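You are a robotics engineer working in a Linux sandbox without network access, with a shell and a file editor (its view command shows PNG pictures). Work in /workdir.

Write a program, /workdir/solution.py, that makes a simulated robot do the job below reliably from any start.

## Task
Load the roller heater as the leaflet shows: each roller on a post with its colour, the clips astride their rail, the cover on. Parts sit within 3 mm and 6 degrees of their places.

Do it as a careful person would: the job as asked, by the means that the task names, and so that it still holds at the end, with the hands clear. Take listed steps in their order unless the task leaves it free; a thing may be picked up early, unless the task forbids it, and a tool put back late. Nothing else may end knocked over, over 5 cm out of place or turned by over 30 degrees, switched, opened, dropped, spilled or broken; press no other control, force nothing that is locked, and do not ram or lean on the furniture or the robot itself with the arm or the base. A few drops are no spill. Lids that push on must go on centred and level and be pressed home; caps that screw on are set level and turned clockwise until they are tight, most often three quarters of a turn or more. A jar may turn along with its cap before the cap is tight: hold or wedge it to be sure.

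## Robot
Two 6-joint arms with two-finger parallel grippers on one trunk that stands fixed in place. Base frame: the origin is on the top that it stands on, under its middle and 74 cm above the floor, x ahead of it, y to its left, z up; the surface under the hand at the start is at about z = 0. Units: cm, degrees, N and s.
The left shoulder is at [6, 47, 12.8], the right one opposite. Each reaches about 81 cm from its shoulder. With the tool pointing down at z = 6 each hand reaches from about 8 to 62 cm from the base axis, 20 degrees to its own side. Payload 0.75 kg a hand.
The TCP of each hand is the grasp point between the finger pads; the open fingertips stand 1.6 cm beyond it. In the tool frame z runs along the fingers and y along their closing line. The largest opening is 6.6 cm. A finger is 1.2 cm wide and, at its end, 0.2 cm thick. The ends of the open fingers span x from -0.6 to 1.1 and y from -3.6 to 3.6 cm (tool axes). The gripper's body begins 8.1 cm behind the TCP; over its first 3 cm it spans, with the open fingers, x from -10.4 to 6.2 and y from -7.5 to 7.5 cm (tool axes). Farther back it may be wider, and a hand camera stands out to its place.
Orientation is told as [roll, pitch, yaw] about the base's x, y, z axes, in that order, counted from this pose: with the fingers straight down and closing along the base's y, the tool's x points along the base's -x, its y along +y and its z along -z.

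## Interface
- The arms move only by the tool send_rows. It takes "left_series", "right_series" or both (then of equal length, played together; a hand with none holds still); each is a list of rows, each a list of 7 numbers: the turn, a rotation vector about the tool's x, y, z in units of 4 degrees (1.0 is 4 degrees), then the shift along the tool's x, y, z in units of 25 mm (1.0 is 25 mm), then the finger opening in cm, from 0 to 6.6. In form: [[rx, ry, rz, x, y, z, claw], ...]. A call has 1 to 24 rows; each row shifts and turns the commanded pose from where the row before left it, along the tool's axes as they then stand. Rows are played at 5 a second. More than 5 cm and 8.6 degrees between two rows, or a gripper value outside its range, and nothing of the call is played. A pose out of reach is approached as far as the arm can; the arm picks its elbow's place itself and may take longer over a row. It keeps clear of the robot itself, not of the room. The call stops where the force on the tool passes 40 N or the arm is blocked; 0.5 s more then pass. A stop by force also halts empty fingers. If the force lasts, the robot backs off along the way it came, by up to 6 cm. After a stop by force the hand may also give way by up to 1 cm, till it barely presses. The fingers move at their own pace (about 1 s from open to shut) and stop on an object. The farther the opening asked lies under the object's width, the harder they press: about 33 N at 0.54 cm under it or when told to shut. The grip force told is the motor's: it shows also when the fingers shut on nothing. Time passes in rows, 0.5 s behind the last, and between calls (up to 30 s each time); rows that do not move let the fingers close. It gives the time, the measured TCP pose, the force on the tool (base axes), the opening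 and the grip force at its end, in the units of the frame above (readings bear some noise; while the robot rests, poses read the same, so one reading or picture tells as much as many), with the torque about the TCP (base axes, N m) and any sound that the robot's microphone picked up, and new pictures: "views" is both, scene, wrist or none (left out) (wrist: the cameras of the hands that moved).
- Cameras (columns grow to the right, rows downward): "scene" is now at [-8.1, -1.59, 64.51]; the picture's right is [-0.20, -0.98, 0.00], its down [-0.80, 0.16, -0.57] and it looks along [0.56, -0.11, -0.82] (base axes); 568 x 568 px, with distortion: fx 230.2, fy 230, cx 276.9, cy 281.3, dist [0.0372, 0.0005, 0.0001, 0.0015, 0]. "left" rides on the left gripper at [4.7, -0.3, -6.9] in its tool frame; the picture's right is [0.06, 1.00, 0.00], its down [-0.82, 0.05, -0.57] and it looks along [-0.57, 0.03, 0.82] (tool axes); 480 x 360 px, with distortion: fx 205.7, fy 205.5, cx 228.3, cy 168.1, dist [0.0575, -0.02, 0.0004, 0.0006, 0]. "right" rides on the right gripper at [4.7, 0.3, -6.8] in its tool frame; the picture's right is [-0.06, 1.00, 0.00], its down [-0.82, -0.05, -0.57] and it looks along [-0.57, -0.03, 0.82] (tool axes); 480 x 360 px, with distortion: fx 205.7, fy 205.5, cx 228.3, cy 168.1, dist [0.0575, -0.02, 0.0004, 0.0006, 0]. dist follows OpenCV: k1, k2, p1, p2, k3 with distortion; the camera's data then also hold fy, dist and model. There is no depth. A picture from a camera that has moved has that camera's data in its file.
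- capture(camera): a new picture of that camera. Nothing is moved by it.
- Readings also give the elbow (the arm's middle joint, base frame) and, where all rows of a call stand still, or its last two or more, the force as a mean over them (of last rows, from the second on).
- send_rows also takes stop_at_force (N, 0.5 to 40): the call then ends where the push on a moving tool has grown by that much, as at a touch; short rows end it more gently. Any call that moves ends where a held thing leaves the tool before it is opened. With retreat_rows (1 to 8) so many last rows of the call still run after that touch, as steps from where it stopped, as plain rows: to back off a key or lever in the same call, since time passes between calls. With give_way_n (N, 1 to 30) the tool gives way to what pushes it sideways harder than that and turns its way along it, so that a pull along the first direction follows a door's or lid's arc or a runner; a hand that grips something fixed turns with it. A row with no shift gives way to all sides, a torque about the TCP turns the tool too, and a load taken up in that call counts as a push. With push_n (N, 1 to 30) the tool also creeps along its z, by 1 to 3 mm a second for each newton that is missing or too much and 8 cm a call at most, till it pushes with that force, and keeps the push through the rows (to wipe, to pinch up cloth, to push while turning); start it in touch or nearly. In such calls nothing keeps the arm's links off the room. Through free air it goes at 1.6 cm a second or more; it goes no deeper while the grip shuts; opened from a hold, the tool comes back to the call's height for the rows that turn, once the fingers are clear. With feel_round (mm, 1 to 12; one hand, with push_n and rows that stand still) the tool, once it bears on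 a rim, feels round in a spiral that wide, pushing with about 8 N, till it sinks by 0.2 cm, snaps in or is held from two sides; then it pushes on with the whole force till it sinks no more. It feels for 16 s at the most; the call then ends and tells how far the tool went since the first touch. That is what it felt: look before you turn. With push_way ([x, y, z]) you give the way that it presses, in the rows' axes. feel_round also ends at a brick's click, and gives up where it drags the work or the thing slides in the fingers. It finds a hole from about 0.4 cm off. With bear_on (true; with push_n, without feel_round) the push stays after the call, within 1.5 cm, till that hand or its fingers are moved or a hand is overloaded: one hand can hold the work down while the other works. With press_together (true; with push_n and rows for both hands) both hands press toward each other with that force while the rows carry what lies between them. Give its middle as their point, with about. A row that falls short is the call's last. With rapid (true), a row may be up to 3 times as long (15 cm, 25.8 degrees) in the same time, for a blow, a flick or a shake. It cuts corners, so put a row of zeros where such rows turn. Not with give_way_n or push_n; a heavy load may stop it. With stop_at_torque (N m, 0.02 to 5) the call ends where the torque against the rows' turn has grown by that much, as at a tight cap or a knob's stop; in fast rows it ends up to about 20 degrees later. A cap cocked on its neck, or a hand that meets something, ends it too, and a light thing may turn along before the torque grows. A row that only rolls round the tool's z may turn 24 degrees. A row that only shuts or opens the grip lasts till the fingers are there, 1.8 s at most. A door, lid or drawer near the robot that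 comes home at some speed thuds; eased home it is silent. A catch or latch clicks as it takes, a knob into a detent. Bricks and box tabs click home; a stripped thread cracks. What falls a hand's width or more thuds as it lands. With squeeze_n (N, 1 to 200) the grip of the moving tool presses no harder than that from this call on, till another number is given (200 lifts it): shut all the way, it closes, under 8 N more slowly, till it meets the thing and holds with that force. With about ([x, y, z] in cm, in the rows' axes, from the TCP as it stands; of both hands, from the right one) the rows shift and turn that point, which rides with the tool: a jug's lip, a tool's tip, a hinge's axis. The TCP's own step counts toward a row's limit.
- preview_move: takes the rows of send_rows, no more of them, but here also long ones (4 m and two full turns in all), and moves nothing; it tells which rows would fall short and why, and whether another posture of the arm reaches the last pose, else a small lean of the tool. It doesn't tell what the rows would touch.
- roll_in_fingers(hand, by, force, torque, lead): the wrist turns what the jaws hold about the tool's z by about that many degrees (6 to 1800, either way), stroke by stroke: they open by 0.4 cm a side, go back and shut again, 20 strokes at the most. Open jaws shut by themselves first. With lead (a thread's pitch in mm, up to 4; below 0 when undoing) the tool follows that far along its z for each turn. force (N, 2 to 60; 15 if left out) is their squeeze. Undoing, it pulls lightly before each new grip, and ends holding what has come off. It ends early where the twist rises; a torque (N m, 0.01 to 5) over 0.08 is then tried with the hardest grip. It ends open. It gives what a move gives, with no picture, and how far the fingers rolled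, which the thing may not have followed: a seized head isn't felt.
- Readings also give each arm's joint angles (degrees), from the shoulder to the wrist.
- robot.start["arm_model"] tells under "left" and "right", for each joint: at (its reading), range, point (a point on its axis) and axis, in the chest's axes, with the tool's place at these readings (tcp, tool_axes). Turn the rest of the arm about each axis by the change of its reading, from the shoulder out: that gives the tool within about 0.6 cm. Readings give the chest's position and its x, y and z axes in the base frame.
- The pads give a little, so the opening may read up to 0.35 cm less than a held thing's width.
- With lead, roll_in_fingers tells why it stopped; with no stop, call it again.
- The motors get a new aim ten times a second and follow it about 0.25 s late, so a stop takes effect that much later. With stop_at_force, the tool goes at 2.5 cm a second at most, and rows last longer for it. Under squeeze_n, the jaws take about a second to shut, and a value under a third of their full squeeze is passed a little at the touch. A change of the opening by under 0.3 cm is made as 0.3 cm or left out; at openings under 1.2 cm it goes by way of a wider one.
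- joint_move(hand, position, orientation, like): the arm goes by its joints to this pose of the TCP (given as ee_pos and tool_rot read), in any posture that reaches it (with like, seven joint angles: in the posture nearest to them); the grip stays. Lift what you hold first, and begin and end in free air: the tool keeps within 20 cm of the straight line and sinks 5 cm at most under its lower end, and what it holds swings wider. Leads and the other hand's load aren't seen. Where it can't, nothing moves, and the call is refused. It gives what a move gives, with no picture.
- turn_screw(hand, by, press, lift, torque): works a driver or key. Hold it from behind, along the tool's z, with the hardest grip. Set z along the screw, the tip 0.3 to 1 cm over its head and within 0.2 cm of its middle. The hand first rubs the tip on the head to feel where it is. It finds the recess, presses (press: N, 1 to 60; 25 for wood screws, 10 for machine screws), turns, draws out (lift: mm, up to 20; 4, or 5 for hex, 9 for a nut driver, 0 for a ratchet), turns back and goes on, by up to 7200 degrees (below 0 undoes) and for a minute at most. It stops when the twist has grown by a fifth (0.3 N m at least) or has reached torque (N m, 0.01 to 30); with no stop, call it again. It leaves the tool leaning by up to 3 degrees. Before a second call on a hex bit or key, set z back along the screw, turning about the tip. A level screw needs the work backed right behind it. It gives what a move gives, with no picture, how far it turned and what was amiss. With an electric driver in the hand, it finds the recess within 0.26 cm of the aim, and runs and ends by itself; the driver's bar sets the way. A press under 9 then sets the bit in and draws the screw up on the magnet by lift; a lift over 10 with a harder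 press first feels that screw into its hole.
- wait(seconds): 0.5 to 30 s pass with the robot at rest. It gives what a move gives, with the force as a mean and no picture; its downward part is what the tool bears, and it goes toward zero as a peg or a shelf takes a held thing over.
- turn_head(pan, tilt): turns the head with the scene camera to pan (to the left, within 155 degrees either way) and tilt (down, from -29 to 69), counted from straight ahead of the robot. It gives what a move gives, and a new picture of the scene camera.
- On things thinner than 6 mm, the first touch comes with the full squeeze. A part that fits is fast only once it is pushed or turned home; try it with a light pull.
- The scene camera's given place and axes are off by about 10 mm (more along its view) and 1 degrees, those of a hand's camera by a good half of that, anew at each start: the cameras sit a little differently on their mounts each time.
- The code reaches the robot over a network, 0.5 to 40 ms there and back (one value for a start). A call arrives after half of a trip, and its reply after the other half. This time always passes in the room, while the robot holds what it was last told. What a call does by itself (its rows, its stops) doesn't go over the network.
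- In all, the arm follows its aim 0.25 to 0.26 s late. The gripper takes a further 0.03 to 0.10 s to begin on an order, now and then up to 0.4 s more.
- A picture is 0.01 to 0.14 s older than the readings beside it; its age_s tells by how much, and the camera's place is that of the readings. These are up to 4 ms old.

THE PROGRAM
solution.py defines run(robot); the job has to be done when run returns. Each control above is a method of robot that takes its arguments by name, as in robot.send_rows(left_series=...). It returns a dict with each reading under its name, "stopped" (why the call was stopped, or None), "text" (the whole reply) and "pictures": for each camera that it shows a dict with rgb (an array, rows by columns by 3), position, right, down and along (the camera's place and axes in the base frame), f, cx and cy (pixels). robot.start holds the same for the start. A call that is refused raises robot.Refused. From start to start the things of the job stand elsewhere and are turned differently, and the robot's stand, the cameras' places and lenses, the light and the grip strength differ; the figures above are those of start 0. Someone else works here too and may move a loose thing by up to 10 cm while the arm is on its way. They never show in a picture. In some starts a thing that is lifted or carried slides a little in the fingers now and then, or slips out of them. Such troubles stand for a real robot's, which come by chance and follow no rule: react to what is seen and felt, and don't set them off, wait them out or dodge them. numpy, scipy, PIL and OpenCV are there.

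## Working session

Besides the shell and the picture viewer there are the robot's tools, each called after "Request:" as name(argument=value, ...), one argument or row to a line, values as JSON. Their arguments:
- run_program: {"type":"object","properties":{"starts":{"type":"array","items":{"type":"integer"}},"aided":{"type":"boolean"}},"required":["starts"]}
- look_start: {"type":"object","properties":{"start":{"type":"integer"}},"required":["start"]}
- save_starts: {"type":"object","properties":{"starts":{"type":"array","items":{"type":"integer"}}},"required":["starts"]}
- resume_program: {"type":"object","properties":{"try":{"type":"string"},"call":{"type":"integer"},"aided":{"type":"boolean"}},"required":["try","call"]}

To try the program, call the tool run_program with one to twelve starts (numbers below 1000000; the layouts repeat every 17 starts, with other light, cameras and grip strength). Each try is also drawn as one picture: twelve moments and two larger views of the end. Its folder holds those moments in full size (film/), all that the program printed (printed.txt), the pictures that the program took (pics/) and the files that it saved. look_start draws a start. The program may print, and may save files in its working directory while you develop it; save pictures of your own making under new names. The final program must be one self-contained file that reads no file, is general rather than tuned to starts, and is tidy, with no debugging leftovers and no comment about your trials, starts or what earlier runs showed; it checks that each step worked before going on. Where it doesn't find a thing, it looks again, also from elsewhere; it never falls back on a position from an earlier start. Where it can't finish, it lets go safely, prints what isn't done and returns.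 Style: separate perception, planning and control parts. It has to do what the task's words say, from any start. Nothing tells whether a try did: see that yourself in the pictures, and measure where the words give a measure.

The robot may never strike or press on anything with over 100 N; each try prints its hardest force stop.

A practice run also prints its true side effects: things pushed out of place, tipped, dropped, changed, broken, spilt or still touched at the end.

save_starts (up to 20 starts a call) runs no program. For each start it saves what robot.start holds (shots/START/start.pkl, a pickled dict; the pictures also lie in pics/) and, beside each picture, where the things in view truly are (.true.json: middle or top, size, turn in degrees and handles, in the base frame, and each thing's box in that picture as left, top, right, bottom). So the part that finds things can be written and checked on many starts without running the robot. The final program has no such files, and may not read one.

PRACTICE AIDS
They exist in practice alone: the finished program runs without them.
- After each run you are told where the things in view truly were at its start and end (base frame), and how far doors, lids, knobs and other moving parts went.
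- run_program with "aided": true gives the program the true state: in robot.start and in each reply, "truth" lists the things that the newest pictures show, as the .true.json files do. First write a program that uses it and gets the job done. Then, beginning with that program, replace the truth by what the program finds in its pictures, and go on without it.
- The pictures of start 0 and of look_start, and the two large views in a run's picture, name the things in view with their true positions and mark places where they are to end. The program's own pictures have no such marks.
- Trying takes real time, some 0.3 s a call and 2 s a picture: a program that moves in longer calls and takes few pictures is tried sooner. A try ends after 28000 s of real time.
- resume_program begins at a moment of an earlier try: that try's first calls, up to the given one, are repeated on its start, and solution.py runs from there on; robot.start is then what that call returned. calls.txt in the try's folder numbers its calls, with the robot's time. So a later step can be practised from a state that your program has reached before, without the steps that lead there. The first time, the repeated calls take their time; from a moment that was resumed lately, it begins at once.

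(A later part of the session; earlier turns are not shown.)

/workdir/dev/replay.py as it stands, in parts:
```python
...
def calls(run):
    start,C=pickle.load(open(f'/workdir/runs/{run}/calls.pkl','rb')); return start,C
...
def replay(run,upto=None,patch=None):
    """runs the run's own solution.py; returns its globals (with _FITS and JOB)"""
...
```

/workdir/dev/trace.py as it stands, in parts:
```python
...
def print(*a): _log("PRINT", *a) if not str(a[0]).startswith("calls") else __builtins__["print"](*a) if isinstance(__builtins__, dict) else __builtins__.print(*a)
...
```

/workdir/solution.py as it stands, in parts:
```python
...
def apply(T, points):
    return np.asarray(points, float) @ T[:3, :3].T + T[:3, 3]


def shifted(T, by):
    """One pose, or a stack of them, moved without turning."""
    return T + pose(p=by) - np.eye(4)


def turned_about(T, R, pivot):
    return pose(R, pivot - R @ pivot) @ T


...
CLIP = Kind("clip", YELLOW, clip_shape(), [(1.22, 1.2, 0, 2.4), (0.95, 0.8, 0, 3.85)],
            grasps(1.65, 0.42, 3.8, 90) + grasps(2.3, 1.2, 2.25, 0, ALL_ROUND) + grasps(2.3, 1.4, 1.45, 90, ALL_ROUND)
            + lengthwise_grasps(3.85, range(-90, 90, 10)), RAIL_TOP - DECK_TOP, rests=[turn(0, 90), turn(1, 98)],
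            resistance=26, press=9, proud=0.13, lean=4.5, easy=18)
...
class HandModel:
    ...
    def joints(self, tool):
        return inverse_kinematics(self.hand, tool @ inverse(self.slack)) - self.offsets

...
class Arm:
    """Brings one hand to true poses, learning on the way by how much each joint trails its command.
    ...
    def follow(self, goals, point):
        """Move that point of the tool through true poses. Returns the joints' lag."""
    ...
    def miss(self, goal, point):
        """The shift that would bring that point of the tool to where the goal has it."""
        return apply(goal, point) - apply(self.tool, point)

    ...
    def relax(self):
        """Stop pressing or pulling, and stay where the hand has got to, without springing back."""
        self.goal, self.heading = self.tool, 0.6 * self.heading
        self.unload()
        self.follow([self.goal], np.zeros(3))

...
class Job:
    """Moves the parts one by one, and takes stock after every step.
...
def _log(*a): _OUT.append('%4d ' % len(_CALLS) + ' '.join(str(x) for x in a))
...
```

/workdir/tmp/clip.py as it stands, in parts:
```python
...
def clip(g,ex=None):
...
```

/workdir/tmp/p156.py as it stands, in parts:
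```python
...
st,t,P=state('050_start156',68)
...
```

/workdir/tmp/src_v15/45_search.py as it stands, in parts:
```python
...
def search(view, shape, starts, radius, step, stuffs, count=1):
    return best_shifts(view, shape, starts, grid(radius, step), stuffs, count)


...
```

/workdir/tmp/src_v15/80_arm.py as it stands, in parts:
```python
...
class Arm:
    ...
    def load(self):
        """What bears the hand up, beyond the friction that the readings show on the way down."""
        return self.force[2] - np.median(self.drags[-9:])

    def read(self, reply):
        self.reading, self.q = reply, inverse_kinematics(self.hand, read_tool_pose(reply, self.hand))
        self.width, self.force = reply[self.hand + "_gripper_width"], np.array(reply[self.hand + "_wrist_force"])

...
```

```bash
cd /workdir && cat src/70_plan.py; cat tmp/seen.py; ls runs | tail -70 | tr '\n' ' '
```

```text
# =============================================================================
# Planning
# =============================================================================

CARRY = 13.5  # the height of a carried part's lowest point
PICK_MARGIN, RELEASE_MARGIN = 1.8, 0.7
RELAY_COST = 5.0
SIDE_ROOM = 59.5  # how far to either side the arms may go, since a wall may stand beside the table
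GUARD = 16.5  # the robot lets the knuckles come no nearer than about this to the foot of their arm
KNUCKLES = np.array([(0, -3.5, -3.5), (0, 3.5, -3.5)])
LOWEST_JOINTS, HIGHEST_JOINTS = np.array([-130, -90, 27, -95, 20, -160]), np.array([130, 62, 158, 95, 119, 160])
WIDE_AIMS = ((30, 20), (30, 42), (45, 26))
FURTHER_AIMS = ((16, 8), (44, 4), (46, 46), (18, 30), (30, 56), (54, 14))

# A part goes to a slot, with its place in the heater's frame, or to a place on the table, with no slot.
Move = namedtuple("Move", "cost hand part grasp pick_turn slot place")


def reaches(q):
    return ((q > LOWEST_JOINTS) & (q < HIGHEST_JOINTS)).all(-1)


def carried(tools, points):
    """Points of the tool's frame, for a stack of tool poses."""
    return points @ np.swapaxes(tools[..., :3, :3], -1, -2) + tools[..., None, :3, 3]


def outreach(points):
    """How far the hand reaches toward the leaflet, which leans at the back of the table."""
    return (points[..., 0] - 0.5 * points[..., 2]).max(-1) - 46


def trespass(hand, tools):
    """By how much the arm comes too near to a side wall or to the robot itself, for a stack of tool poses."""
    bearing, lean = np.radians(np.moveaxis(inverse_kinematics(hand, tools), -1, 0)[:2])
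    elbow, body = shoulder(hand)[1] + UPPER_ARM[2] * np.sin(lean) * np.sin(bearing), carried(tools, HAND_BODY)
    aside = np.maximum(np.abs(elbow) + 3.5, np.abs(body[..., 1]).max(-1)) - SIDE_ROOM
    guarded = GUARD - np.linalg.norm(carried(tools, KNUCKLES) - shoulder(hand) * [1, 1, 0.25], axis=-1).min(-1)
    inside = 1.5 - clearance(body, ROBOT).min(-1)
    return np.maximum(aside, 0) + 0.3 * np.maximum(guarded, 0) ** 2 + 3 * np.maximum(inside, 0)


def roomy(hand, tool):
    """The tool's pose, shifted on the level as little as will give the arm room."""
    shifts = grid(9, 1.5)
    costs = 10 * trespass(hand, np.array([shifted(tool, by) for by in shifts])) + np.linalg.norm(shifts, axis=1)
    return shifted(tool, shifts[costs.argmin()])


def within_reach(model, tool, pivot):
    """The tool's pose, leant toward the shoulder about the pivot as far as the arm needs it."""
    axis = unit(np.cross(Z, shoulder(model.hand) - pivot))
    for angle in np.arange(0, 20, 0.5):
        leant = turned_about(tool, Rotation.from_rotvec(np.radians(angle) * axis).as_matrix(), pivot)
        if model.joints(leant)[2] > LOWEST_JOINTS[2]:
            break
    return leant


def swing(model, start, end):
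    """Poses on an arc round the shoulder, turning as the joints do on their straight way."""
    first, last, centre = model.joints(start), model.joints(end), shoulder(model.hand)
    a, b = (np.array([np.hypot(x, y), np.arctan2(y, x), z]) for x, y, z in (T[:3, 3] - centre for T in (start, end)))

    def pose_at(t):
        radius, bearing, z = a + t * (b - a)
        return pose(model.tool(first + t * (last - first))[:3, :3],
                    centre + [radius * np.cos(bearing), radius * np.sin(bearing), z])

    step = 20 * max((to_twist(inverse(pose_at(t)) @ pose_at(t + 0.05)) for t in (0, 0.5, 0.95)), key=np.linalg.norm)
    count = int(max(np.linalg.norm(step[3:]) / 3.0, np.degrees(np.linalg.norm(step[:3])) / 7.0)) + 1
    return [roomy(model.hand, pose_at(k / count)) for k in range(1, count)] + [end]


def aloft(kind, place):
    """The pose at which a part is carried over a place."""
    return shifted(place, max(CARRY - kind.span(place)[0], 0) * Z)


def drawn_back(tool, rise):
    """The tool's pose, drawn back along its fingers until it has risen by that much."""
    return shifted(tool, tool[:3, 2] * rise / tool[2, 2])


def way_up(tool):
    """The way up between the fingers, scaled to rise by 1."""
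    way = Z - tool[2, 1] * tool[:3, 1]
    return way / way[2]


def overshoot(grasp):
    """How far along the rail to aim a clip: it swivels toward the camera as it slides, the more if the hand leans."""
    return 0.02 + 0.0002 * (180 - tilt_of(grasp.tool)) ** 2


# ---- Where to look from -----------------------------------------------------

def vantages(model, aims, heights, pitches, ahead, asides=(0,)):
    """Tool poses that the arm reaches and from which its camera sees one of the aims, with their joint angles."""
    tools = []
    for aim, yaw, pitch, height, aside in itertools.product(aims, range(0, 360, 15), pitches, heights, asides):
        tool = tool_pose((0, 0, height), yaw, pitch)
        eye, ray = apply(tool, model.mount[:3, 3]), tool[:3, :3] @ [-ahead, aside, 1]
        tools.append(shifted(tool, aim - eye - ray * (aim[2] - eye[2]) / ray[2]))
    tools = np.array(tools)
    q, points = model.joints(tools), carried(tools, hand_points(FULLY_OPEN))
    clear = (clearance(points, ROBOT).min(-1) > 3) & (outreach(points) < 0) & (trespass(model.hand, tools) == 0)
    good = reaches(q) & (q[:, 2] > 36) & (np.abs(q[:, 5]) < 110) & clear
    return tools[good], q[good]


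def varied_vantages(model, aims, heights, count):
    """Vantages in postures that differ as much as they can."""
    tools, q = vantages(model, aims, heights, (-8, 4, 16, 28), 0.4)
    if not len(tools):
        return []
    spaced = q * [1, 1, 1, 2, 1, 0.5]
    gaps, chosen = -np.linalg.norm(spaced - spaced.mean(0), axis=1), []
    for _ in range(min(count, len(tools))):
        chosen.append(gaps.argmax())
        gaps = np.linalg.norm(spaced[:, None] - spaced[chosen], axis=2).min(1)
    return [tools[k] for k in chosen[:1] + sorted(chosen[1:], key=lambda k: q[k, 5])]


def heater_vantages(model, heater, count):
    return varied_vantages(model, apply(heater, [(x, 0, DECK_TOP) for x in (-5, 0, 5)]), (17, 23), count)


def side_stations(models, table, slot, busy):
    """For each hand a (hand, tool pose) from which a clip's seat is seen across the rail, the better first."""
    stations, corners = [], CLIP.corners(SLOTS[slot][1])
    for hand, model in models.items():
        tools, q = vantages(model, [apply(table.heater, corners.mean(0))], [CARRY + 2], (0, 12, 24), 0.2,
                            (-0.7, -0.35, 0, 0.35, 0.7))
        eyes = apply(inverse(table.heater), carried(tools, model.mount[None, :3, 3])[:, 0])
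        free = [(heater_shape(table.loaded).cast(eye, corners)[0] > np.linalg.norm(corners - eye, axis=1) - 1).mean()
                for eye in eyes]
        across, along, _ = np.abs(unit(eyes - corners.mean(0))).T
        costs = 0.15 * along + np.abs(q[:, 5]) / 1500 + 0.15 * (hand != busy) - np.square(free) * across.clip(0, 0.65)
        stations += [(costs[k], hand, tools[k]) for k in np.argsort(costs)[:1]]
    return [(hand, tool) for _, hand, tool in sorted(stations, key=lambda station: station[0])]


def stations_round(models, point):
    """A few (hand, tool pose) from which a point is seen from several sides."""
    hand = "left" if point[1] > 0 else "right"
    return [(hand, tool) for tool in varied_vantages(models[hand], [point], [max(17, point[2] + 9)], 4)]


def survey_rounds(models):
    """Lists of (hand, tool pose) that cover the table, first coarsely, then closely."""
    for height, aims in itertools.product((26, 19), (WIDE_AIMS, FURTHER_AIMS)):
        stations = []
        for hand, (x, y) in itertools.product(HANDS, aims):
            tools, q = vantages(models[hand], [np.array([x, y * SIDE[hand], 3.0])], [height], (0, 10, 20, 30), 0.33)
            strain = (q[:, 5] / 90) ** 2 + ramp(q[:, 2], 60, 30) + (1 + tools[:, 2, 2]) * 10
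            stations += [(hand, tools[k]) for k in np.argsort(strain)[:1]]
        yield stations


# ---- What to move, and how --------------------------------------------------

def share_in_sight(model, tools, points):
    """The share of the points that the camera sees beside the fingers, for a stack of tool poses."""
    seen = (points - carried(tools, model.mount[None, :3, 3])) @ tools[..., :3, :3]
    ahead, aside = -seen[..., 0] / seen[..., 2], np.abs(seen[..., 1]) / seen[..., 2]
    return ((ahead > -0.05) & (ahead < 0.4) & (aside < 0.9)).mean(-1)


def posture_costs(model, tools, rises, landmarks):
    """The cost to the arm of these tool poses, and of rising from them, first clear, then to carry."""
    low, clear, carrying = (model.joints(shifted(tools, rise * Z)) for rise in (0, *rises))
    cost = 2 * ramp(carrying[:, 2], 45, 11) ** 2 + 2 * ramp(clear[:, 2], 45, 22) ** 2
    cost += (low[:, 5] / 160) ** 2 + ramp(carrying[:, 4], 112, 120) + 50 * (carrying[:, 4] > 122)
    cost += 10 * np.max([trespass(model.hand, shifted(tools, rise * Z)) for rise in (0, rises[1])], 0)
    for rise in rises if landmarks is not None else ():
        cost += 1.5 * np.exp(-8 * share_in_sight(model, shifted(tools, rise * Z), landmarks))
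    return np.where(reaches(low) & reaches(clear), cost, np.inf)


def best_move(part, picks, puts, slot, place):
    total = picks.min(2) + puts.min(2)
    best = hand, grasp = np.unravel_index(total.argmin(), total.shape)
    pick_turn, put_turn = (part.kind.turns[costs[best].argmin()] for costs in (picks, puts))
    return Move(total[best], HANDS[hand], part, part.grasps[grasp], pick_turn, slot, place @ put_turn)


def cheapest(moves):
    return min((move for move in moves if move and np.isfinite(move.cost)), key=lambda move: move.cost, default=None)


class Planner:
    """Chooses the next move. Costs are arrays by hand, grasp and turn, infinite where a thing can't be done."""

    def __init__(self, models, table):
        self.models, self.table, self.slot = models, table, None

    def site_costs(self, kind, grasps, place, prisms, seated=False):
        """The costs of holding a part at a place."""
        tools = place @ kind.turns @ np.array([[grasp.tool] for grasp in grasps])
        tilt, cant = np.degrees(np.arccos(np.clip([-tools[..., 2, 2], np.abs(tools[..., 2, 1])], -1, 1)))
        awkward = np.array([[grasp.makeshift + 4.0 * is_lengthwise(grasp)] for grasp in grasps])
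        usable = (tilt < 60) & (cant > 55) & (seated * awkward == 0)
        cost = (awkward + (tilt / (kind.easy if seated else 35)) ** 2 + ((90 - cant) / 15) ** 2)[usable]
        tools, bottom = tools[usable], kind.span(place)[0]

        margin = RELEASE_MARGIN if seated else PICK_MARGIN
        points = carried(tools, np.array([hand_points(grasp.width + margin) for grasp in grasps])[usable.nonzero()[0]])
        near = [p for p in prisms if np.hypot(*(p[:2] - place[:2, 3])) < 26 + np.hypot(*p[3:5]) + p[5]]
        gap = np.minimum(clearance(points, near), points[..., 2] + 0.3 - min(bottom, FOOT)).min(-1, initial=20)
        cost += np.where(gap > -0.3, 2 * np.exp(-gap / 0.5), np.inf) + 0.5 * np.maximum(outreach(points) - 1, 0)
        for failed in self.table.mishaps:
            alike = (tools[:, :3, :3] * failed[:3, :3]).sum((1, 2)) > 1 + 2 * np.cos(np.radians(25))
            cost += 2.5 * alike * (np.linalg.norm(tools[:, :3, 3] - failed[:3, 3], axis=1) < 2.5)

        rises = 1 + (kind.entry if seated else 1), max(CARRY - bottom, 2)
        landmarks = apply(self.table.heater, heater_shape(self.table.loaded).points[::3]) if seated else None
        costs = np.full((len(HANDS), *usable.shape), np.inf)
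        costs[:, usable] = [cost + posture_costs(self.models[hand], tools, rises, landmarks) for hand in HANDS]
        return costs

    def pick_costs(self, part):
        """The costs of picking a part. If it is hemmed in, the hand may ease its loose neighbours aside."""
        if part is self.table.hold:
            return np.array([[[0 if hand == part.hand else np.inf]] for hand in HANDS])
        for leeway in (0.0, 0.5, 1.0):
            costs = self.site_costs(part.kind, part.grasps, part.place, self.table.prisms([part], leeway=leeway))
            if np.isfinite(costs).any():
                break
        return costs + 20 * leeway

    def seat_costs(self, slot, grasps=None, also_loaded=()):
        kind, prisms = SLOTS[slot][0], self.table.prisms(self.table.strays(), also_loaded)
        grasps, seat = grasps or kind.grasps, self.table.seat(slot)
        costs = self.site_costs(kind, grasps, seat, prisms, seated=True)
        if kind is CLIP:  # a neighbour on the camera's side hides the divider that a clip is aimed by
            sides = -(seat @ kind.turns)[:, :3, 1]
            costs += 0.7 * (clearance(seat[:3, 3] + 3 * sides + 3 * Z, prisms) < 0)
        return costs

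    def next_slot(self, picks):
        """The open slot that begins the cheapest order of filling them all, for parts that cost so much to pick."""
        handicap = np.minimum(picks.min(2), picks.min() + RELAY_COST).clip(0, 50)

        @functools.lru_cache(maxsize=None)
        def cost(slot, earlier):
            return min((self.seat_costs(slot, also_loaded=earlier).min(2) + handicap).min(), 100)

        return min(itertools.permutations(self.table.open_slots()),
                   key=lambda order: sum(cost(slot, frozenset(order[:k])) for k, slot in enumerate(order)))[0]

    def bare_places(self, part, attitude, hands, count):
        """Poses on the bare table, clear of everything else and handy for these hands."""
        corners = part.kind.corners(attitude)
        ticks = np.array(list(itertools.product(np.linspace(0, 1, 7), repeat=2)))
        outline = np.c_[corners.min(0)[:2] - 1.0 + ticks * (np.ptp(corners, axis=0)[:2] + 2.0), 0 * ticks[:, 0]]
        shifts = CELLS[20:-16:4, 28:96:4].reshape(-1, 3)
        shifts = shifts[self.table.is_bare(outline + shifts[:, None]).mean(1) > 0.97]
        room = clearance(outline + shifts[:, None], self.table.prisms([part])).min(1)
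        stretch = sum((np.linalg.norm((shifts - shoulder(hand))[:, :2], axis=1) - 42) ** 2 for hand in hands)
        order = np.argsort(stretch / 100 - np.minimum(room, 8) / 3 + ramp(np.linalg.norm(shifts, axis=1), 22, 12))
        return [shifted(attitude, shifts[k]) for k in order[room[order] > 1.0][:count]]

    def stopover(self, part, picks, onward, rests=(np.eye(4),)):
        """The best move to a place on the table from which a further move, with these costs, takes the part on."""
        kind, prisms, moves = part.kind, self.table.prisms([part]), []
        hands = [HANDS[costs.min((1, 2)).argmin()] for costs in (picks, onward)]
        for rest in rests:
            yaws = [0] if kind.round and tilt_of(rest) < 1 else range(0, 180 if tilt_of(rest) < 1 else 360, 45)
            for attitude in turned(rest, yaws):
                for place in self.bare_places(part, attitude, hands, max(24 // len(yaws), 4)):
                    there = self.site_costs(kind, kind.grasps, place, prisms)
                    puts = self.site_costs(kind, part.grasps, place, prisms) if part is self.table.hold else there
                    move = best_move(part, picks, puts, None, place)
                    moves.append(move._replace(cost=move.cost + RELAY_COST + (there.min(2) + onward.min(2)).min()))
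        return cheapest(moves)

    def turn_over(self, part, picks):
        """The best move that lays a part down so that a hand can stand it up from there."""
        tilts = np.array([[180 - tilt_of(grasp.tool)] for grasp in part.kind.grasps])
        onward = np.where(tilts < 56, (tilts / 35) ** 2, np.inf) * np.ones((len(HANDS), 1, 1))
        return self.stopover(part, picks, onward + 0.01 * picks.min((1, 2), keepdims=True).clip(0, 50), part.kind.rests)

    def refuge(self, hold):
        """Where to put down a part that isn't to go on."""
        move = self.stopover(hold, self.pick_costs(hold), self.pick_costs(hold))
        return move.place if move else hold.origin

    def next_move(self):
        """The next move, or None."""
        table = self.table
        options = sorted(((part, self.pick_costs(part)) for part in table.candidates()), key=lambda o: o[1].min())
        if not table.hold or self.slot not in table.open_slots():
            self.slot = self.next_slot(options[0][1])
        seats = self.seat_costs(self.slot)
        move = cheapest(best_move(part, picks, self.seat_costs(self.slot, part.grasps) if table.hold else seats,
                                  self.slot, SLOTS[self.slot][1]) for part, picks in options)
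        for part, picks in options:
            least = RELAY_COST + picks.min() + seats.min()
            if np.isfinite(least) and (not move or part is options[0][0] and move.cost > least):
                move = cheapest([move, self.stopover(part, picks, seats)])
                if not move and (part is table.hold or tilt_of(part.place) > 1):
                    move = self.turn_over(part, picks)
        return move


import glob,re,sys,numpy as np
N=r'(-?[\d.]+)'
for f in sorted(sum((glob.glob('runs/%s*/trace.txt'%p) for p in sys.argv[1:]),[])):
    print('==',f.split('/')[1]); seen=[]; slide=None; hist=[]; pitch=side=None
    for l in open(f):
        m=re.search(r"PLAN .*'clip', 'held'.*pitch (\d+)",l)
        if m: pitch=m[1]
        m=re.search(r'sidestep \[\S+ (\S+)',l)
        if m: side=m[1]
        m=re.search(r'pressed to .* max (\d+)',l)
        if m: hist.append(m[1])
        m=re.search(r'SEEN (1[0-3]) (None|\[%s %s \S+\]\[%s %s %s\] eye \[%s %s \S+\])'%((N,)*7),l)
        if m: seen.append('None' if m[2]=='None' else '(%s|y%s z%s e%s,%s)'%(m[3],m[6],m[7],m[8],m[9]))
        m=re.search(r'^\s*(\d+)\s+SITS (1[0-3]) \[%s %s \S+\]\[%s %s %s\] n \d felt (\S+)'%((N,)*5),l)
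        if m:
            s='%s s%s p%s a%s F%s felt%s => z%s y%s x%s t%s,%s  %s'%(m[1],m[2],pitch,side,'/'.join(hist[-3:-1]),m[8],m[7],m[6],m[5],m[3],m[4],''.join(seen))
            print(re.sub(r'(?<!\d)0\.','.',s).replace('-.0,','0,').replace('-.0)','0)')); seen=[]
040_start116 040_start117 041_start110 042_start119 042_start120 042_start121 042_start122 042_start123 042_start124 042_start125 042_start126 042_start127 043_start121 043_start124 043_start125 043_start127 044_start120 044_start121 044_start124 044_start127 045_start128 045_start129 045_start130 045_start131 045_start132 045_start133 045_start134 045_start135 045_start136 046_start132 047_start132 048_start128 048_start134 049_start137 049_start138 049_start139 049_start140 049_start141 049_start142 049_start143 049_start144 049_start145 049_start146 049_start147 049_start148 050_start149 050_start150 050_start151 050_start152 050_start153 050_start154 050_start155 050_start156 050_start157 050_start158 050_start159 050_start160 051_start152 052_start149 052_start152 052_start156 052_start161 052_start162 052_start163 052_start164 052_start165 052_start166 052_start167 052_start168 052_start169 
```

```bash
cd /workdir && cat > tmp/reach.py <<'E'
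import glob,re,sys,numpy as np
N=r'(-?[\d.]+)'
rows=[]
for f in sorted(sum((glob.glob('runs/%s*/trace.txt'%p) for p in sys.argv[1:]),[])):
    L=open(f).read().split('\n'); cur=None; tries={}
    for l in L:
        m=re.search(r"PLAN \('(\w+)', 'clip', 'held'.*pitch (\d+)', 'slot', (1\d)",l)
        if m: cur=dict(run=f.split('/')[1],hand=m[1],pitch=int(m[2]),slot=int(m[3]),F=0,pos=None,stop=0); tries[cur['slot']]=tries.get(cur['slot'],0)+1; cur['n']=tries[cur['slot']]
        if not cur: continue
        m=re.search(r'go [lr] \[%s\s+%s\s+%s\].* F \[\s*%s\s+%s\s+%s\]'%((N,)*6),l)
        if m and 7<float(m[3])<12 and 'P' not in l.split('b')[-1]: cur['F']=max(cur['F'],np.hypot(float(m[4]),float(m[5]))); cur['pos']=(float(m[1]),float(m[2]))
        if 'STOPPED' in l and 'force' in l: cur['stop']+=1
        m=re.search(r'SITS (1[0-3]) \[%s %s \S+\]\[%s %s %s\] n \d felt (\S+)'%((N,)*5),l)
        if m:
            if cur['pos']:
                cur['z']=float(m[6]); cur['tilt']=np.hypot(float(m[2]),float(m[3])); cur['felt']=m[7]
                cur['reach']=np.hypot(cur['pos'][0]-6,cur['pos'][1]-(47 if cur['hand']=='left' else -47)); rows.append(cur)
            cur=None
import pickle; pickle.dump(rows,open('tmp/reach.pkl','wb'))
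for lo,hi in ((0,35),(35,42),(42,48),(48,52),(52,55),(55,58),(58,70)):
    R=[r for r in rows if lo<=r['reach']<hi]
    if R: print(lo,hi,'n',len(R),'high',sum(r['z']>0.3 for r in R),'tilted',sum(r['z']<=0.3 and r['tilt']>4.5 for r in R),'stops',sum(r['stop'] for r in R),'F %.0f max %.0f'%(np.mean([r['F'] for r in R]),max(r['F'] for r in R)), 'first: n',sum(r['n']==1 for r in R),'high',sum(r['z']>0.3 and r['n']==1 for r in R))
for r in rows:
    if r['z']>0.3 or r['tilt']>4.5 or r['stop']: print(r['run'],r['hand'],r['slot'],'p',r['pitch'],'n',r['n'],'reach %.0f F %.0f z %.2f tilt %.1f'%(r['reach'],r['F'],r['z'],r['tilt']),r['felt'],'stop',r['stop'])
E
python3 tmp/reach.py 045 049 050 052; sed -n 1,218p src/30_things.py | grep -n -i -E "Kind\(|proud|lean|CLIP_" | cut -c1-160
```

```text
0 35 n 18 high 7 tilted 0 stops 2 F 12 max 14 first: n 11 high 2
35 42 n 41 high 5 tilted 0 stops 0 F 14 max 18 first: n 33 high 4
42 48 n 47 high 3 tilted 0 stops 0 F 16 max 21 first: n 43 high 3
48 52 n 26 high 3 tilted 2 stops 0 F 19 max 22 first: n 21 high 2
52 55 n 21 high 0 tilted 0 stops 2 F 22 max 28 first: n 21 high 0
55 58 n 22 high 0 tilted 0 stops 3 F 25 max 28 first: n 21 high 0
58 70 n 27 high 7 tilted 0 stops 3 F 27 max 33 first: n 23 high 6
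045_start128 right 11 p 24 n 1 reach 44 F 19 z 0.58 tilt 2.9 0.53 stop 0
045_start133 right 12 p 16 n 1 reach 59 F 26 z 0.43 tilt 2.5 0.56 stop 0
045_start133 right 11 p 8 n 1 reach 56 F 28 z -0.02 tilt 1.1 None stop 1
049_start137 right 12 p 16 n 1 reach 40 F 18 z 0.53 tilt 1.6 0.57 stop 0
049_start139 right 12 p 8 n 1 reach 47 F 15 z 0.46 tilt 6.0 0.49 stop 0
049_start142 right 10 p 0 n 1 reach 53 F 23 z -0.04 tilt 1.1 None stop 1
049_start142 right 11 p 8 n 1 reach 51 F 18 z 0.51 tilt 3.2 0.53 stop 0
049_start147 right 13 p 0 n 1 reach 38 F 13 z 0.49 tilt 2.3 0.52 stop 0
050_start149 right 11 p 16 n 1 reach 58 F 25 z 0.54 tilt 7.1 0.5 stop 0
050_start150 right 13 p 16 n 1 reach 61 F 32 z 0.57 tilt 2.5 0.48 stop 0
050_start150 right 12 p 16 n 1 reach 60 F 28 z 0.31 tilt 10.6 None stop 1
050_start150 left 12 p 24 n 2 reach 61 F 27 z 0.56 tilt 1.6 None stop 1
050_start150 right 11 p 8 n 1 reach 57 F 27 z -0.08 tilt 0.8 None stop 1
050_start152 right 12 p 0 n 1 reach 37 F 13 z 0.54 tilt 1.7 0.66 stop 0
050_start152 right 12 p 0 n 2 reach 37 F 13 z 0.55 tilt 1.7 0.69 stop 0
050_start152 right 10 p 8 n 1 reach 33 F 12 z 0.67 tilt 3.1 0.7 stop 0
050_start152 right 10 p 8 n 2 reach 33 F 12 z 0.45 tilt 2.5 0.59 stop 0
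050_start152 right 10 p 8 n 3 reach 33 F 13 z 0.33 tilt 1.9 0.26 stop 0
050_start152 right 10 p 8 n 5 reach 33 F 12 z 0.38 tilt 2.1 0.38 stop 0
050_start152 right 10 p 8 n 7 reach 32 F 12 z 0.36 tilt 1.4 0.33 stop 0
050_start152 right 10 p 8 n 8 reach 32 F 14 z 0.51 tilt 2.5 0.65 stop 0
050_start154 right 10 p 8 n 1 reach 46 F 15 z 0.58 tilt 3.0 0.61 stop 0
050_start155 right 12 p 0 n 1 reach 35 F 14 z 0.67 tilt 2.2 0.67 stop 0
050_start155 right 13 p 8 n 1 reach 33 F 12 z -0.02 tilt 1.1 None stop 1
052_start149 right 11 p 16 n 1 reach 58 F 25 z 0.55 tilt 4.3 0.52 stop 0
052_start149 right 12 p 0 n 1 reach 54 F 28 z -0.02 tilt 0.7 None stop 1
052_start149 right 13 p 8 n 1 reach 51 F 20 z 0.06 tilt 4.7 0.09 stop 0
052_start149 right 13 p 8 n 2 reach 51 F 19 z 0.68 tilt 2.2 0.7 stop 0
052_start149 right 13 p 8 n 3 reach 51 F 19 z 0.07 tilt 5.0 0.04 stop 0
052_start152 right 10 p 16 n 1 reach 33 F 12 z -0.08 tilt 0.7 None stop 1
052_start165 right 13 p 0 n 1 reach 49 F 22 z 0.54 tilt 4.6 0.61 stop 0
052_start166 right 12 p 8 n 1 reach 55 F 25 z -0.10 tilt 0.7 None stop 1
052_start167 right 12 p 16 n 1 reach 58 F 28 z 0.38 tilt 1.6 None stop 1
052_start169 right 10 p 8 n 1 reach 33 F 13 z 0.31 tilt 2.2 0.31 stop 0
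6:RAIL_X, ROLLER_HEIGHT, CLIP_SHOULDER, CLIP_BACK, COVER_TOP = 10.4, 6.2, 2.24, 2.7, 8.2
24:def clip_shape():
87:    proud       the height over its seat beyond which it is set right
88:    lean        the tilt on its seat beyond which it is set right
95:                 resistance=7, press=6, proud=0.23, lean=3.5, easy=35):
98:        self.proud, self.lean, self.easy = proud, lean, easy
117:def roller_kind(name, colour, radius):
119:    return Kind(name, colour, roller_shape(colour, radius), [(0, 0, radius, ROLLER_HEIGHT)],
124:ROLLERS = LARGE, MEDIUM, SMALL = (roller_kind("large purple roller", PURPLE, 1.85),
125:                                  roller_kind("medium pink roller", PINK, 1.415),
126:                                  roller_kind("small green roller", GREEN, 1.125))
127:CLIP = Kind("clip", YELLOW, clip_shape(), [(1.22, 1.2, 0, 2.4), (0.95, 0.8, 0, 3.85)],
130:            resistance=26, press=9, proud=0.13, lean=4.5, easy=18)
131:COVER = Kind("cover", MAROON, cover_shape(), [(13.3, 7.3, 0, COVER_TOP), (3.5, 0.8, 0, COVER_TOP + 2)],
132:             grasps(1.45, 1.1, COVER_TOP + 1.1), DECK_TOP - RIM_TOP, lean=1.2)
```

```bash
cd /workdir && ls shots | tr '\n' ' '; python3 - <<'E'
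import json,glob,numpy as np
for s in range(17):
    f=glob.glob(f'/workdir/shots/{s}/pics/*scene*.true.json')
    if not f: continue
    T=json.load(open(f[0])); T=T if isinstance(T,list) else T.get('things',T)
    h=[t for t in T if 'heater' in t['name']][0]
    a=np.radians(h['yaw']); c=np.array(h['centre'][:2]); R=np.array([[np.cos(a),-np.sin(a)],[np.sin(a),np.cos(a)]])
    P=[c+R@[10.4,y] for y in (-4.5,-1.5,1.5,4.5)]
    cl=[t['centre'][1] for t in T if 'clip' in t['name'] and 'tray' not in t['name']]
    print(s,np.round(c),h['yaw'],'clips y %.0f'%np.mean(cl),'R',[int(np.hypot(*(p-[6,-47]))) for p in P],'L',[int(np.hypot(*(p-[6,47]))) for p in P])
E
cat tmp/st.py; cat tmp/p156.py; sed -n 80,135p src/30_things.py
```

```text
0 1 10 11 12 13 14 15 16 2 3 4 5 6 7 8 9 0 [ 24. -10.] 87.0 clips y -43 R [52, 51, 50, 50] L [51, 50, 49, 47]
1 [22. -7.] 179.0 clips y -38 R [45, 42, 39, 36] L [49, 52, 55, 58]
2 [24. -8.] -155.0 clips y -36 R [39, 37, 34, 32] L [55, 58, 61, 63]
3 [28. -3.] 165.0 clips y -34 R [52, 49, 46, 43] L [45, 47, 50, 53]
4 [26. -2.] -8.0 clips y -31 R [49, 51, 54, 57] L [62, 60, 57, 55]
5 [30. -0.] 142.0 clips y -31 R [59, 56, 54, 51] L [42, 43, 44, 46]
6 [26. -0.] 174.0 clips y -27 R [53, 50, 47, 44] L [42, 45, 48, 51]
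7 [28.  0.] -84.0 clips y -32 R [40, 42, 44, 46] L [60, 61, 61, 62]
8 [30. -4.] 9.0 clips y -33 R [53, 55, 57, 59] L [63, 60, 58, 55]
9 [ 24. -15.] 9.0 clips y -41 R [41, 43, 45, 47] L [70, 68, 65, 62]
10 [30.  2.] -8.0 clips y -29 R [54, 57, 59, 62] L [61, 59, 57, 55]
11 [ 29. -11.] -86.0 clips y -42 R [31, 33, 36, 38] L [71, 72, 72, 73]
12 [ 31. -15.] -16.0 clips y -43 R [42, 44, 47, 49] L [76, 74, 72, 70]
13 [33.  1.] 148.0 clips y -31 R [60, 57, 54, 51] L [42, 43, 45, 47]
14 [33. -3.] -2.0 clips y -30 R [54, 56, 58, 61] L [66, 63, 61, 58]
15 [29. -0.] -91.0 clips y -30 R [40, 42, 43, 45] L [60, 61, 62, 63]
16 [ 30. -10.] -94.0 clips y -44 R [33, 34, 36, 38] L [69, 70, 71, 73]
import sys; sys.path.insert(0,'/workdir/dev')
from load import *
def state(run,upto):
    st=pickle.load(open(f'/workdir/tmp/state2_{run}_{upto}.pkl','rb'))
    t=Table(); t.heater,t.loaded,t.bare=st['heater'],st['loaded'],st['bare']
    t.loose=[Part(KINDS[k],p,d) for k,p,d in st['loose']]
    if st['hold']: k,h,g,o=st['hold']; t.hold=Hold(KINDS[k],h,Grasp(*g),o)
    M={}
    for h in HANDS: M[h]=HandModel.__new__(HandModel); M[h].__dict__.update(st[h+'m'])
    return st,t,Planner(M,t)
import sys; sys.path.insert(0,'/workdir/tmp')
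from st import *
st,t,P=state('050_start156',68)
print(t.heater[:3,3],yaw_of(t.heater))
for s in t.open_slots(): print(s,t.seat(s)[:2,3],P.seat_costs(s).min((1,2)))
for p in t.candidates(): print(p.middle,P.pick_costs(p).min((1,2)))
m=P.next_move(); print(P.slot,m.hand,m.cost,m.place[:3,3])
p=t.candidates()[0]
for hands in (['left','right'],):
    for pl in P.bare_places(p,np.eye(4),hands,24):
        print(pl[:2,3],P.site_costs(p.kind,p.kind.grasps,pl,t.prisms([p])).min((1,2)))
im=np.zeros(t.bare.shape+(3,),np.uint8); im[t.bare>0]=(200,160,90); im[t.bare<0]=(60,60,120)
im[clearance(CELLS,t.prisms())<0]=(255,255,255)
im=cv2.resize(im.transpose(1,0,2)[::-1,::-1],None,fx=4,fy=4,interpolation=cv2.INTER_NEAREST); cv2.imwrite('tmp/a.png',im[...,::-1])
    """A sort of part.

    blocks      its bulk, as (half x, half y, radius, top) of rounded prisms
    entry       the height over its seat at which it meets its post, rail or deck
    rests       the ways that it can lie on the table, other than upright
    resistance  the force that it may take to get past the entry
    press       the force that presses it home, beyond what it takes to slide
    proud       the height over its seat beyond which it is set right
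    lean        the tilt on its seat beyond which it is set right
    easy        the hand's tilt at its seat that costs 1 in a plan
    shows_at    about the height of its coloured middle, however it has fallen
    turns       the turns about its axis that leave it as it is
    """

    def __init__(self, name, stuff, shape, blocks, grasps, entry, rests=(),
                 resistance=7, press=6, proud=0.23, lean=3.5, easy=35):
        self.name, self.stuff, self.shape, self.blocks = name, stuff, shape, np.array(blocks, float)
        self.grasps, self.entry, self.resistance, self.press = grasps, entry, resistance, press
        self.proud, self.lean, self.easy = proud, lean, easy
        self.round, self.shows_at = not self.blocks[:, :2].any(), 1.3 if rests else shape.middle[2]
        self.turns = np.array([upright(0, 0, 0, angle) for angle in range(0, 360, 10 if self.round else 180)])
        lying = [pose(R, -R @ shape.middle) for R in rests]
        self.rests = [shifted(T, -self.span(T)[0] * Z) for T in lying]

    def corners(self, place):
        """Points that mark out the part's bulk."""
        ring = np.array([turn(2, angle)[:, 0] for angle in range(0, 360, 30)])
        bulk = [np.sign(ring.round(3)) * [half_x, half_y, 0] + radius * ring + z * Z
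                for (half_x, half_y, radius, top), low in zip(self.blocks, (0, self.blocks[0, 3])) for z in (low, top)]
        return apply(place, np.concatenate(bulk))

    def span(self, place):
        """The heights of the part's lowest and highest points."""
        heights = self.corners(place)[:, 2]
        return heights.min(), heights.max()


def roller_kind(name, colour, radius):
    width, height = 2 * radius - 0.17, ROLLER_HEIGHT - 2.1
    return Kind(name, colour, roller_shape(colour, radius), [(0, 0, radius, ROLLER_HEIGHT)],
                grasps(width, 1.7, height) + grasps(width, 1.15, height, 0, ALL_ROUND)
                + lengthwise_grasps(ROLLER_HEIGHT, [0]), POST_TOP - DECK_TOP, rests=[turn(1, 90)])


ROLLERS = LARGE, MEDIUM, SMALL = (roller_kind("large purple roller", PURPLE, 1.85),
                                  roller_kind("medium pink roller", PINK, 1.415),
                                  roller_kind("small green roller", GREEN, 1.125))
CLIP = Kind("clip", YELLOW, clip_shape(), [(1.22, 1.2, 0, 2.4), (0.95, 0.8, 0, 3.85)],
            grasps(1.65, 0.42, 3.8, 90) + grasps(2.3, 1.2, 2.25, 0, ALL_ROUND) + grasps(2.3, 1.4, 1.45, 90, ALL_ROUND)
            + lengthwise_grasps(3.85, range(-90, 90, 10)), RAIL_TOP - DECK_TOP, rests=[turn(0, 90), turn(1, 98)],
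            resistance=26, press=9, proud=0.13, lean=4.5, easy=18)
COVER = Kind("cover", MAROON, cover_shape(), [(13.3, 7.3, 0, COVER_TOP), (3.5, 0.8, 0, COVER_TOP + 2)],
             grasps(1.45, 1.1, COVER_TOP + 1.1), DECK_TOP - RIM_TOP, lean=1.2)
KINDS = (*ROLLERS, CLIP, COVER)  # in the leaflet's order

# What goes where, in the heater's frame.
```

```bash
cd /workdir && python3 - <<'E'
import sys; sys.path.insert(0,'/workdir/dev')
import replay, numpy as np
st,C=replay.calls('052_start149')
for k in list(range(610,622))+list(range(668,680))+list(range(694,702))+list(range(764,774)):
    c=C[k-1]; r=c[2]
    print(k,len(c[1].get('right_series',[])),r['right_ee_pos'],r['right_tool_rot'],r['right_wrist_force'],r['right_ft_torque'],[r['right_joint angles'][i] for i in (1,3,5)],r['right_gripper_width'],(r['stopped'] or '')[:20])
print(C[619][2]['stopped'])
E
```

```text
610 2 [24.46, 8.68, 9.88] [-3.3, -17.8, 58.1] [4.2, 12.9, 0.1] [-0.02, -0.16, 0.11] [38.4, 58.7, 66.9] 1.67 
611 21 [24.28, 8.57, 10.04] [-3.4, -17.2, 58.0] [-7.7, -22.4, -9.0] [0.24, -0.15, 0.03] [38.4, 58.3, 67.9] 1.67 
612 21 [24.3, 8.61, 10.2] [-3.1, -17.5, 57.9] [-7.3, -22.1, -11.4] [0.35, -0.2, 0.04] [38.2, 58.4, 67.7] 1.67 
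613 21 [24.34, 8.67, 10.39] [-3.4, -17.5, 58.1] [-8.0, -20.9, -11.4] [0.31, -0.19, 0.02] [38.4, 57.7, 68.2] 1.67 
614 21 [24.39, 8.72, 10.42] [-3.4, -17.8, 58.4] [-7.8, -21.5, -11.6] [0.38, -0.24, 0.1] [38.3, 57.8, 67.9] 1.67 
615 21 [24.43, 8.53, 10.7] [-2.9, -18.0, 57.7] [-8.0, -20.3, -10.8] [0.27, -0.16, 0.06] [37.6, 58.7, 67.5] 1.67 
616 21 [24.54, 8.85, 10.66] [-3.5, -17.5, 57.9] [-7.1, -21.9, -11.6] [0.3, -0.21, 0.03] [39.0, 56.2, 69.2] 1.64 
617 21 [24.5, 8.56, 11.18] [-3.3, -18.0, 58.0] [-7.5, -22.0, -12.5] [0.27, -0.19, -0.03] [37.7, 57.6, 68.6] 1.64 
618 21 [24.65, 8.83, 11.12] [-3.3, -17.4, 57.8] [-7.9, -22.3, -12.4] [0.26, -0.2, 0.01] [39.0, 55.3, 70.1] 1.64 
619 21 [24.57, 8.59, 11.52] [-3.4, -17.9, 57.8] [-7.6, -23.7, -11.7] [0.16, -0.18, 0.02] [37.9, 56.7, 69.5] 1.64 
620 21 [24.04, 8.65, 10.15] [-3.7, -16.6, 57.8] [-7.2, -20.8, -7.8] [0.23, -0.18, -0.01] [39.1, 56.8, 69.5] 1.64 stopped in row 5 (ri
621 2 [24.04, 8.66, 10.15] [-3.8, -16.4, 57.8] [-7.0, -21.5, -6.0] [0.29, -0.13, 0.04] [39.3, 56.4, 69.9] 1.64 
668 1 [23.83, 8.8, 10.69] [-3.4, -17.8, 59.7] [0.0, 5.0, 5.3] [-0.3, 0.12, -0.07] [37.8, 58.2, 67.8] 2.33 
669 2 [23.8, 8.76, 10.56] [-3.7, -17.7, 59.9] [-2.9, -11.3, 0.1] [0.38, 0.03, 0.05] [37.9, 58.4, 67.8] 1.58 
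670 21 [23.64, 8.61, 10.69] [-4.0, -16.7, 60.2] [-8.3, -23.7, -9.3] [0.27, -0.17, 0.03] [38.2, 57.3, 69.5] 1.58 
671 21 [23.6, 8.64, 10.85] [-3.7, -17.5, 59.8] [-8.6, -24.7, -8.0] [0.15, -0.13, -0.02] [37.6, 58.3, 68.4] 1.61 
672 21 [23.7, 8.79, 10.97] [-3.5, -17.5, 59.9] [-8.7, -23.5, -9.2] [0.25, -0.13, 0.04] [38.0, 57.4, 68.8] 1.61 
673 21 [23.85, 8.91, 11.12] [-3.7, -17.6, 59.7] [-7.7, -21.3, -11.7] [0.34, -0.17, 0.02] [38.3, 56.5, 69.4] 1.61 
674 21 [23.79, 8.67, 11.41] [-3.7, -17.9, 59.6] [-7.1, -20.8, -11.8] [0.31, -0.2, 0.02] [37.3, 57.8, 68.8] 1.61 
675 21 [23.77, 8.74, 11.3] [-3.8, -17.5, 59.8] [-8.0, -22.4, -11.1] [0.25, -0.2, 0.01] [37.9, 56.9, 69.6] 1.61 
676 21 [23.9, 8.73, 11.62] [-3.8, -17.8, 59.9] [-7.7, -23.2, -12.2] [0.31, -0.16, 0.0] [37.6, 56.9, 69.5] 1.61 
677 21 [23.97, 8.7, 11.84] [-3.9, -17.5, 59.5] [-7.2, -23.3, -12.0] [0.21, -0.19, 0.0] [37.8, 56.0, 70.5] 1.61 
678 21 [23.44, 8.78, 10.56] [-3.7, -16.9, 60.1] [-6.7, -21.8, -8.3] [0.36, -0.11, 0.03] [38.3, 57.4, 69.1] 1.61 stopped in row 13 (r
679 2 [23.44, 8.78, 10.56] [-3.8, -16.9, 60.1] [-6.6, -20.7, -7.7] [0.3, -0.18, 0.04] [38.4, 57.4, 69.2] 1.61 
694 21 [23.19, 8.48, 10.57] [-3.4, -16.7, 60.5] [-7.1, -21.4, -11.0] [0.35, -0.15, 0.04] [37.5, 58.9, 68.5] 1.58 
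695 21 [23.37, 8.72, 10.69] [-3.3, -17.5, 60.7] [-8.0, -23.4, -11.1] [0.24, -0.14, 0.0] [37.5, 58.7, 67.9] 1.58 
696 21 [23.25, 8.58, 10.77] [-3.1, -17.6, 60.8] [-7.3, -20.6, -11.1] [0.3, -0.2, 0.01] [37.0, 59.5, 67.5] 1.58 
697 21 [23.31, 8.48, 11.1] [-3.2, -17.6, 60.4] [-8.8, -21.7, -11.8] [0.29, -0.14, 0.03] [36.6, 59.5, 67.8] 1.58 
698 21 [23.47, 8.65, 11.24] [-3.5, -17.3, 60.5] [-7.1, -20.8, -11.7] [0.25, -0.25, 0.01] [37.5, 57.7, 69.2] 1.61 
699 21 [23.48, 8.64, 11.3] [-3.1, -17.6, 60.8] [-6.7, -22.6, -12.1] [0.25, -0.2, 0.01] [37.0, 58.4, 68.4] 1.61 
700 21 [23.39, 8.42, 11.69] [-3.6, -17.5, 60.6] [-6.5, -22.6, -11.5] [0.19, -0.22, 0.01] [36.6, 58.4, 69.2] 1.61 
701 21 [22.92, 8.6, 10.11] [-3.5, -17.3, 60.8] [-5.1, -21.0, -7.8] [0.34, -0.1, 0.06] [37.3, 60.2, 66.9] 1.61 stopped in row 9 (ri
764 21 [21.9, 8.43, 11.03] [-3.4, -17.6, 63.1] [-6.7, -21.8, -11.8] [0.21, -0.14, 0.02] [35.5, 61.7, 66.7] 1.61 
765 21 [22.09, 8.56, 11.28] [-3.4, -17.6, 62.9] [-6.7, -21.6, -11.0] [0.24, -0.13, 0.03] [35.9, 60.5, 67.5] 1.61 
766 21 [22.07, 8.69, 11.48] [-3.5, -17.6, 63.0] [-6.8, -23.3, -12.2] [0.22, -0.15, 0.02] [36.1, 59.7, 68.0] 1.61 
767 21 [21.99, 8.71, 11.64] [-3.5, -17.8, 62.9] [-6.8, -24.0, -11.6] [0.22, -0.18, 0.03] [35.9, 59.9, 67.9] 1.61 
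768 21 [21.98, 8.68, 11.95] [-3.1, -18.0, 62.8] [-6.6, -23.5, -11.9] [0.28, -0.17, 0.02] [35.6, 59.8, 68.0] 1.61 
769 21 [22.0, 8.48, 12.16] [-3.5, -17.8, 62.5] [-5.4, -22.8, -12.8] [0.27, -0.18, 0.03] [35.3, 59.8, 68.6] 1.61 
770 21 [21.95, 8.43, 12.13] [-3.6, -17.7, 63.0] [-6.4, -21.9, -12.0] [0.27, -0.18, 0.04] [35.2, 60.1, 68.5] 1.61 
771 21 [22.13, 8.65, 12.0] [-3.2, -17.6, 62.8] [-6.5, -23.1, -11.8] [0.23, -0.19, -0.01] [35.9, 59.2, 68.8] 1.61 
772 21 [22.26, 8.53, 12.15] [-3.6, -17.8, 62.9] [-6.3, -23.6, -12.4] [0.29, -0.21, 0.01] [35.5, 59.4, 68.7] 1.61 
773 21 [21.51, 8.49, 10.08] [-3.4, -16.2, 63.0] [-5.4, -19.2, -6.1] [0.25, -0.17, 0.04] [36.8, 60.9, 67.6] 1.61 stopped in row 5 (ri
stopped in row 5 (right hand): the force on the tool passed its limit at 40 N (the readings are from after the stop); the commanded pose is now the measured one
```

```bash
cd /workdir && cat dev/mkresume.py | cut -c1-220; cat dev/build.sh; cat dev/force.py
```

```text
"""mkresume.py run call [python to edit st]: build a solution.py that carries the job's state at the last step boundary up to that call"""
import sys,os,pickle,base64,zlib,copy; sys.path.insert(0,'/workdir/dev')
import replay, numpy as np
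run,upto=sys.argv[1],int(sys.argv[2]); f=f'/workdir/tmp/state2_{run}_{upto}.pkl'
if not os.path.exists(f):
    S={}
    def patch(G):
        def snap(job,*a):
            sc=getattr(job,'scout',job)
            if getattr(job,'unchecked',None): return
            t=job.table; K=G['KINDS']; st=dict(k=len(G['_CALLS']),heater=t.heater,loaded=t.loaded,bare=t.bare,out=sc.out,loose=[(K.index(p.kind),p.place,p.doubt) for p in t.loose],
                hold=t.hold and (K.index(t.hold.kind),t.hold.hand,tuple(t.hold.grasp),t.hold.origin),lost=getattr(t,'lost',None) and (K.index(t.lost[0]),t.lost[1]))
            for h,a in sc.arms.items():
                st[h]={k:getattr(a,k) for k in('command','goal','heading','opening')}; st[h+'m']={k:v for k,v in vars(a.model).items()}
            S['s']=copy.deepcopy(st)
        G['_wrap'](G['Job'],'advance',before=snap)
    replay.replay(run,upto,patch); pickle.dump(S['s'],open(f,'wb'))
st=pickle.load(open(f,'rb')); os.system('/workdir/dev/build.sh')
if len(sys.argv)>3: exec(sys.argv[3])
open('/workdir/solution.py','a').write('_STATE = %r\n'%base64.b64encode(zlib.compress(pickle.dumps(st))).decode()); print('resume at call',st['k'],'loaded',sorted(st['loaded']))
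#!/bin/bash
cd /workdir; cat src/*.py > solution.py; [ "$1" = final ] || cat dev/trace.py >> solution.py; python3 -c "exec(open('solution.py').read())" && wc -l solution.py
_FORCED = set()
_merged = merged
def merged(kind, sightings, felt):
    sits = _merged(kind, sightings, felt)
    if kind is CLIP and _SLOT not in _FORCED:
        _FORCED.add(_SLOT); _log('FORCED'); sits = shifted(sits, max(0.25 - sits[2, 3], 0) * Z)
    return sits
```

```bash
cd /workdir && cat > dev/rockx.py <<'E'
_NF = [0]
_merged = merged
def merged(kind, sightings, felt):
    sits = _merged(kind, sightings, felt)
    if kind is CLIP:
        _NF[0] += 1
        if _NF[0] > len(_VARS): raise SystemExit
        _log('FORCED', _VARS[_NF[0] - 1]); sits = shifted(sits, max(0.45 - sits[2, 3], 0) * Z)
    return sits
MOST_REPAIRS = 99
def _rock_up(self, goal, point, axis):
    amp, n, cyc = _VARS[_NF[0] - 1]
    angles = [amp * np.sin(2 * np.pi * (k + 1) / n) for k in range(n * cyc)]
    rolls = [Rotation.from_rotvec(np.radians(angle) * axis).as_matrix() for angle in angles]
    pull = 0.9
    for rounds in range(24):
        height = self.miss(goal, point)[2]
        if height < 0:
            break
        pulled = shifted(goal, min(pull - height, 0.45) * Z)
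        self.follow([turned_about(pulled, R, apply(pulled, point)) for R in rolls], point)
        left = self.miss(goal, point)[2]
        self.strain += self.GAIN * (self.model.joints(shifted(goal, -left * Z)) - self.q)
        pull = np.clip(pull + 0.2 - (height - left), 0.6, 1.8)
    self.relax()
    _log('ROCKED', rounds, 'left %.2f' % self.miss(goal, point)[2])
    return self.miss(goal, point)[2]
Arm.rock_up = _rock_up
_work = Job.work
def _w(self):
    try: _work(self)
    except SystemExit: pass
Job.work = _w
E
python3 dev/mkresume.py 052_start149 600 && cat dev/rockx.py >> solution.py && echo '_VARS=[(5,8,3),(3.5,4,6),(5,6,4),(5,8,3),(4,6,4),(5,4,5)]' >> solution.py
```

```text
2368 solution.py
resume at call 559 loaded [0, 1, 2, 3, 4, 5, 6, 7, 8, 9, 10]
```

Request:
resume_program(
  try="052_start149",
  call=559,
)

```text
start 149: the program ran to its end; ended at 1058 s after 272 calls; force stops 0; side effects: roller clip is still touched; picture: runs/053_start149/film.png
truly, at the start (base frame, cm): roller heater middle [32.7, 0.8, 4.8], turned 148.0 degrees; large roller middle [46.1, 33.2, 3.7], turned -39.0 degrees; large roller middle [40.3, 22.5, 3.7], turned 7.0 degrees; large roller middle [32.8, 29.0, 3.7], turned -90.0 degrees; large roller middle [26.3, 36.5, 3.7], turned -90.0 degrees; medium roller middle [49.4, 26.3, 3.7], turned 44.0 degrees; medium roller middle [35.8, 37.0, 3.7], turned -90.0 degrees; medium roller middle [24.3, 18.0, 3.7], turned -179.0 degrees; small roller middle [40.8, 40.3, 3.7], turned -95.0 degrees; small roller middle [47.0, 18.6, 3.7], turned 167.0 degrees; small roller middle [23.3, 26.2, 3.7], turned -173.0 degrees; roller clip middle [25.7, -26.4, 2.5], turned -2.0 degrees; roller clip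 middle [33.3, -21.5, 2.5], turned 4.0 degrees; roller clip middle [26.9, -33.9, 2.5], turned -94.0 degrees; roller clip middle [23.9, -42.9, 2.5], turned -45.0 degrees; clear roller cover middle [43.4, -32.5, 5.7], turned -90.0 degrees
truly, at the end (base frame, cm): roller heater middle [31.7, 1.5, 4.8], turned 148.0 degrees; large roller middle [30.0, -1.6, 8.1], turned -48.0 degrees; large roller middle [38.4, -6.9, 8.1], turned -122.0 degrees; large roller middle [25.8, 1.1, 8.1], turned -144.0 degrees; large roller middle [34.2, -4.2, 8.1], turned -179.0 degrees; medium roller middle [39.5, 1.1, 8.1], turned 9.0 degrees; medium roller middle [36.3, 3.1, 8.1], turned -175.0 degrees; medium roller middle [42.7, -0.9, 8.1], turned 178.0 degrees; small roller middle [33.3, 5.0, 8.1], turned -122.0 degrees; small roller middle [28.1, 8.3, 8.1], turned 148.0 degrees; small roller middle [30.7, 6.6, 8.1], turned 163.0 degrees; roller clip middle [25.3, 10.9, 6.9], turned -32.0 degrees; roller clip middle [33.3, -21.5, 2.5], turned 4.0 degrees; roller clip middle [16.2, -22.8, 2.4], turned 35.0 degrees; clear roller cover middle [43.4, -32.5, 5.7], turned -90.0 degrees; grey clip tray middle [36.8, -32.5, 1.4], turned -90.0 degrees
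calls 272 | 170 SETBACK something is in the way where the clip is to be put down | 183 SETBACK something is in the way where the clip is to be put down | 195 SETBACK something is in the way where the clip is to be put down | 208 SETBACK something is in the way where the clip is to be put down | 221 SETBACK something is in the way where the clip is to be put down | 234 SETBACK something is in the way where the clip is to be put down | 246 SETBACK something is in the way where the clip is to be put down | 260 SETBACK something is in the way where the clip is to be put down | 272 SETBACK something is in the way where the clip is to be put down
```

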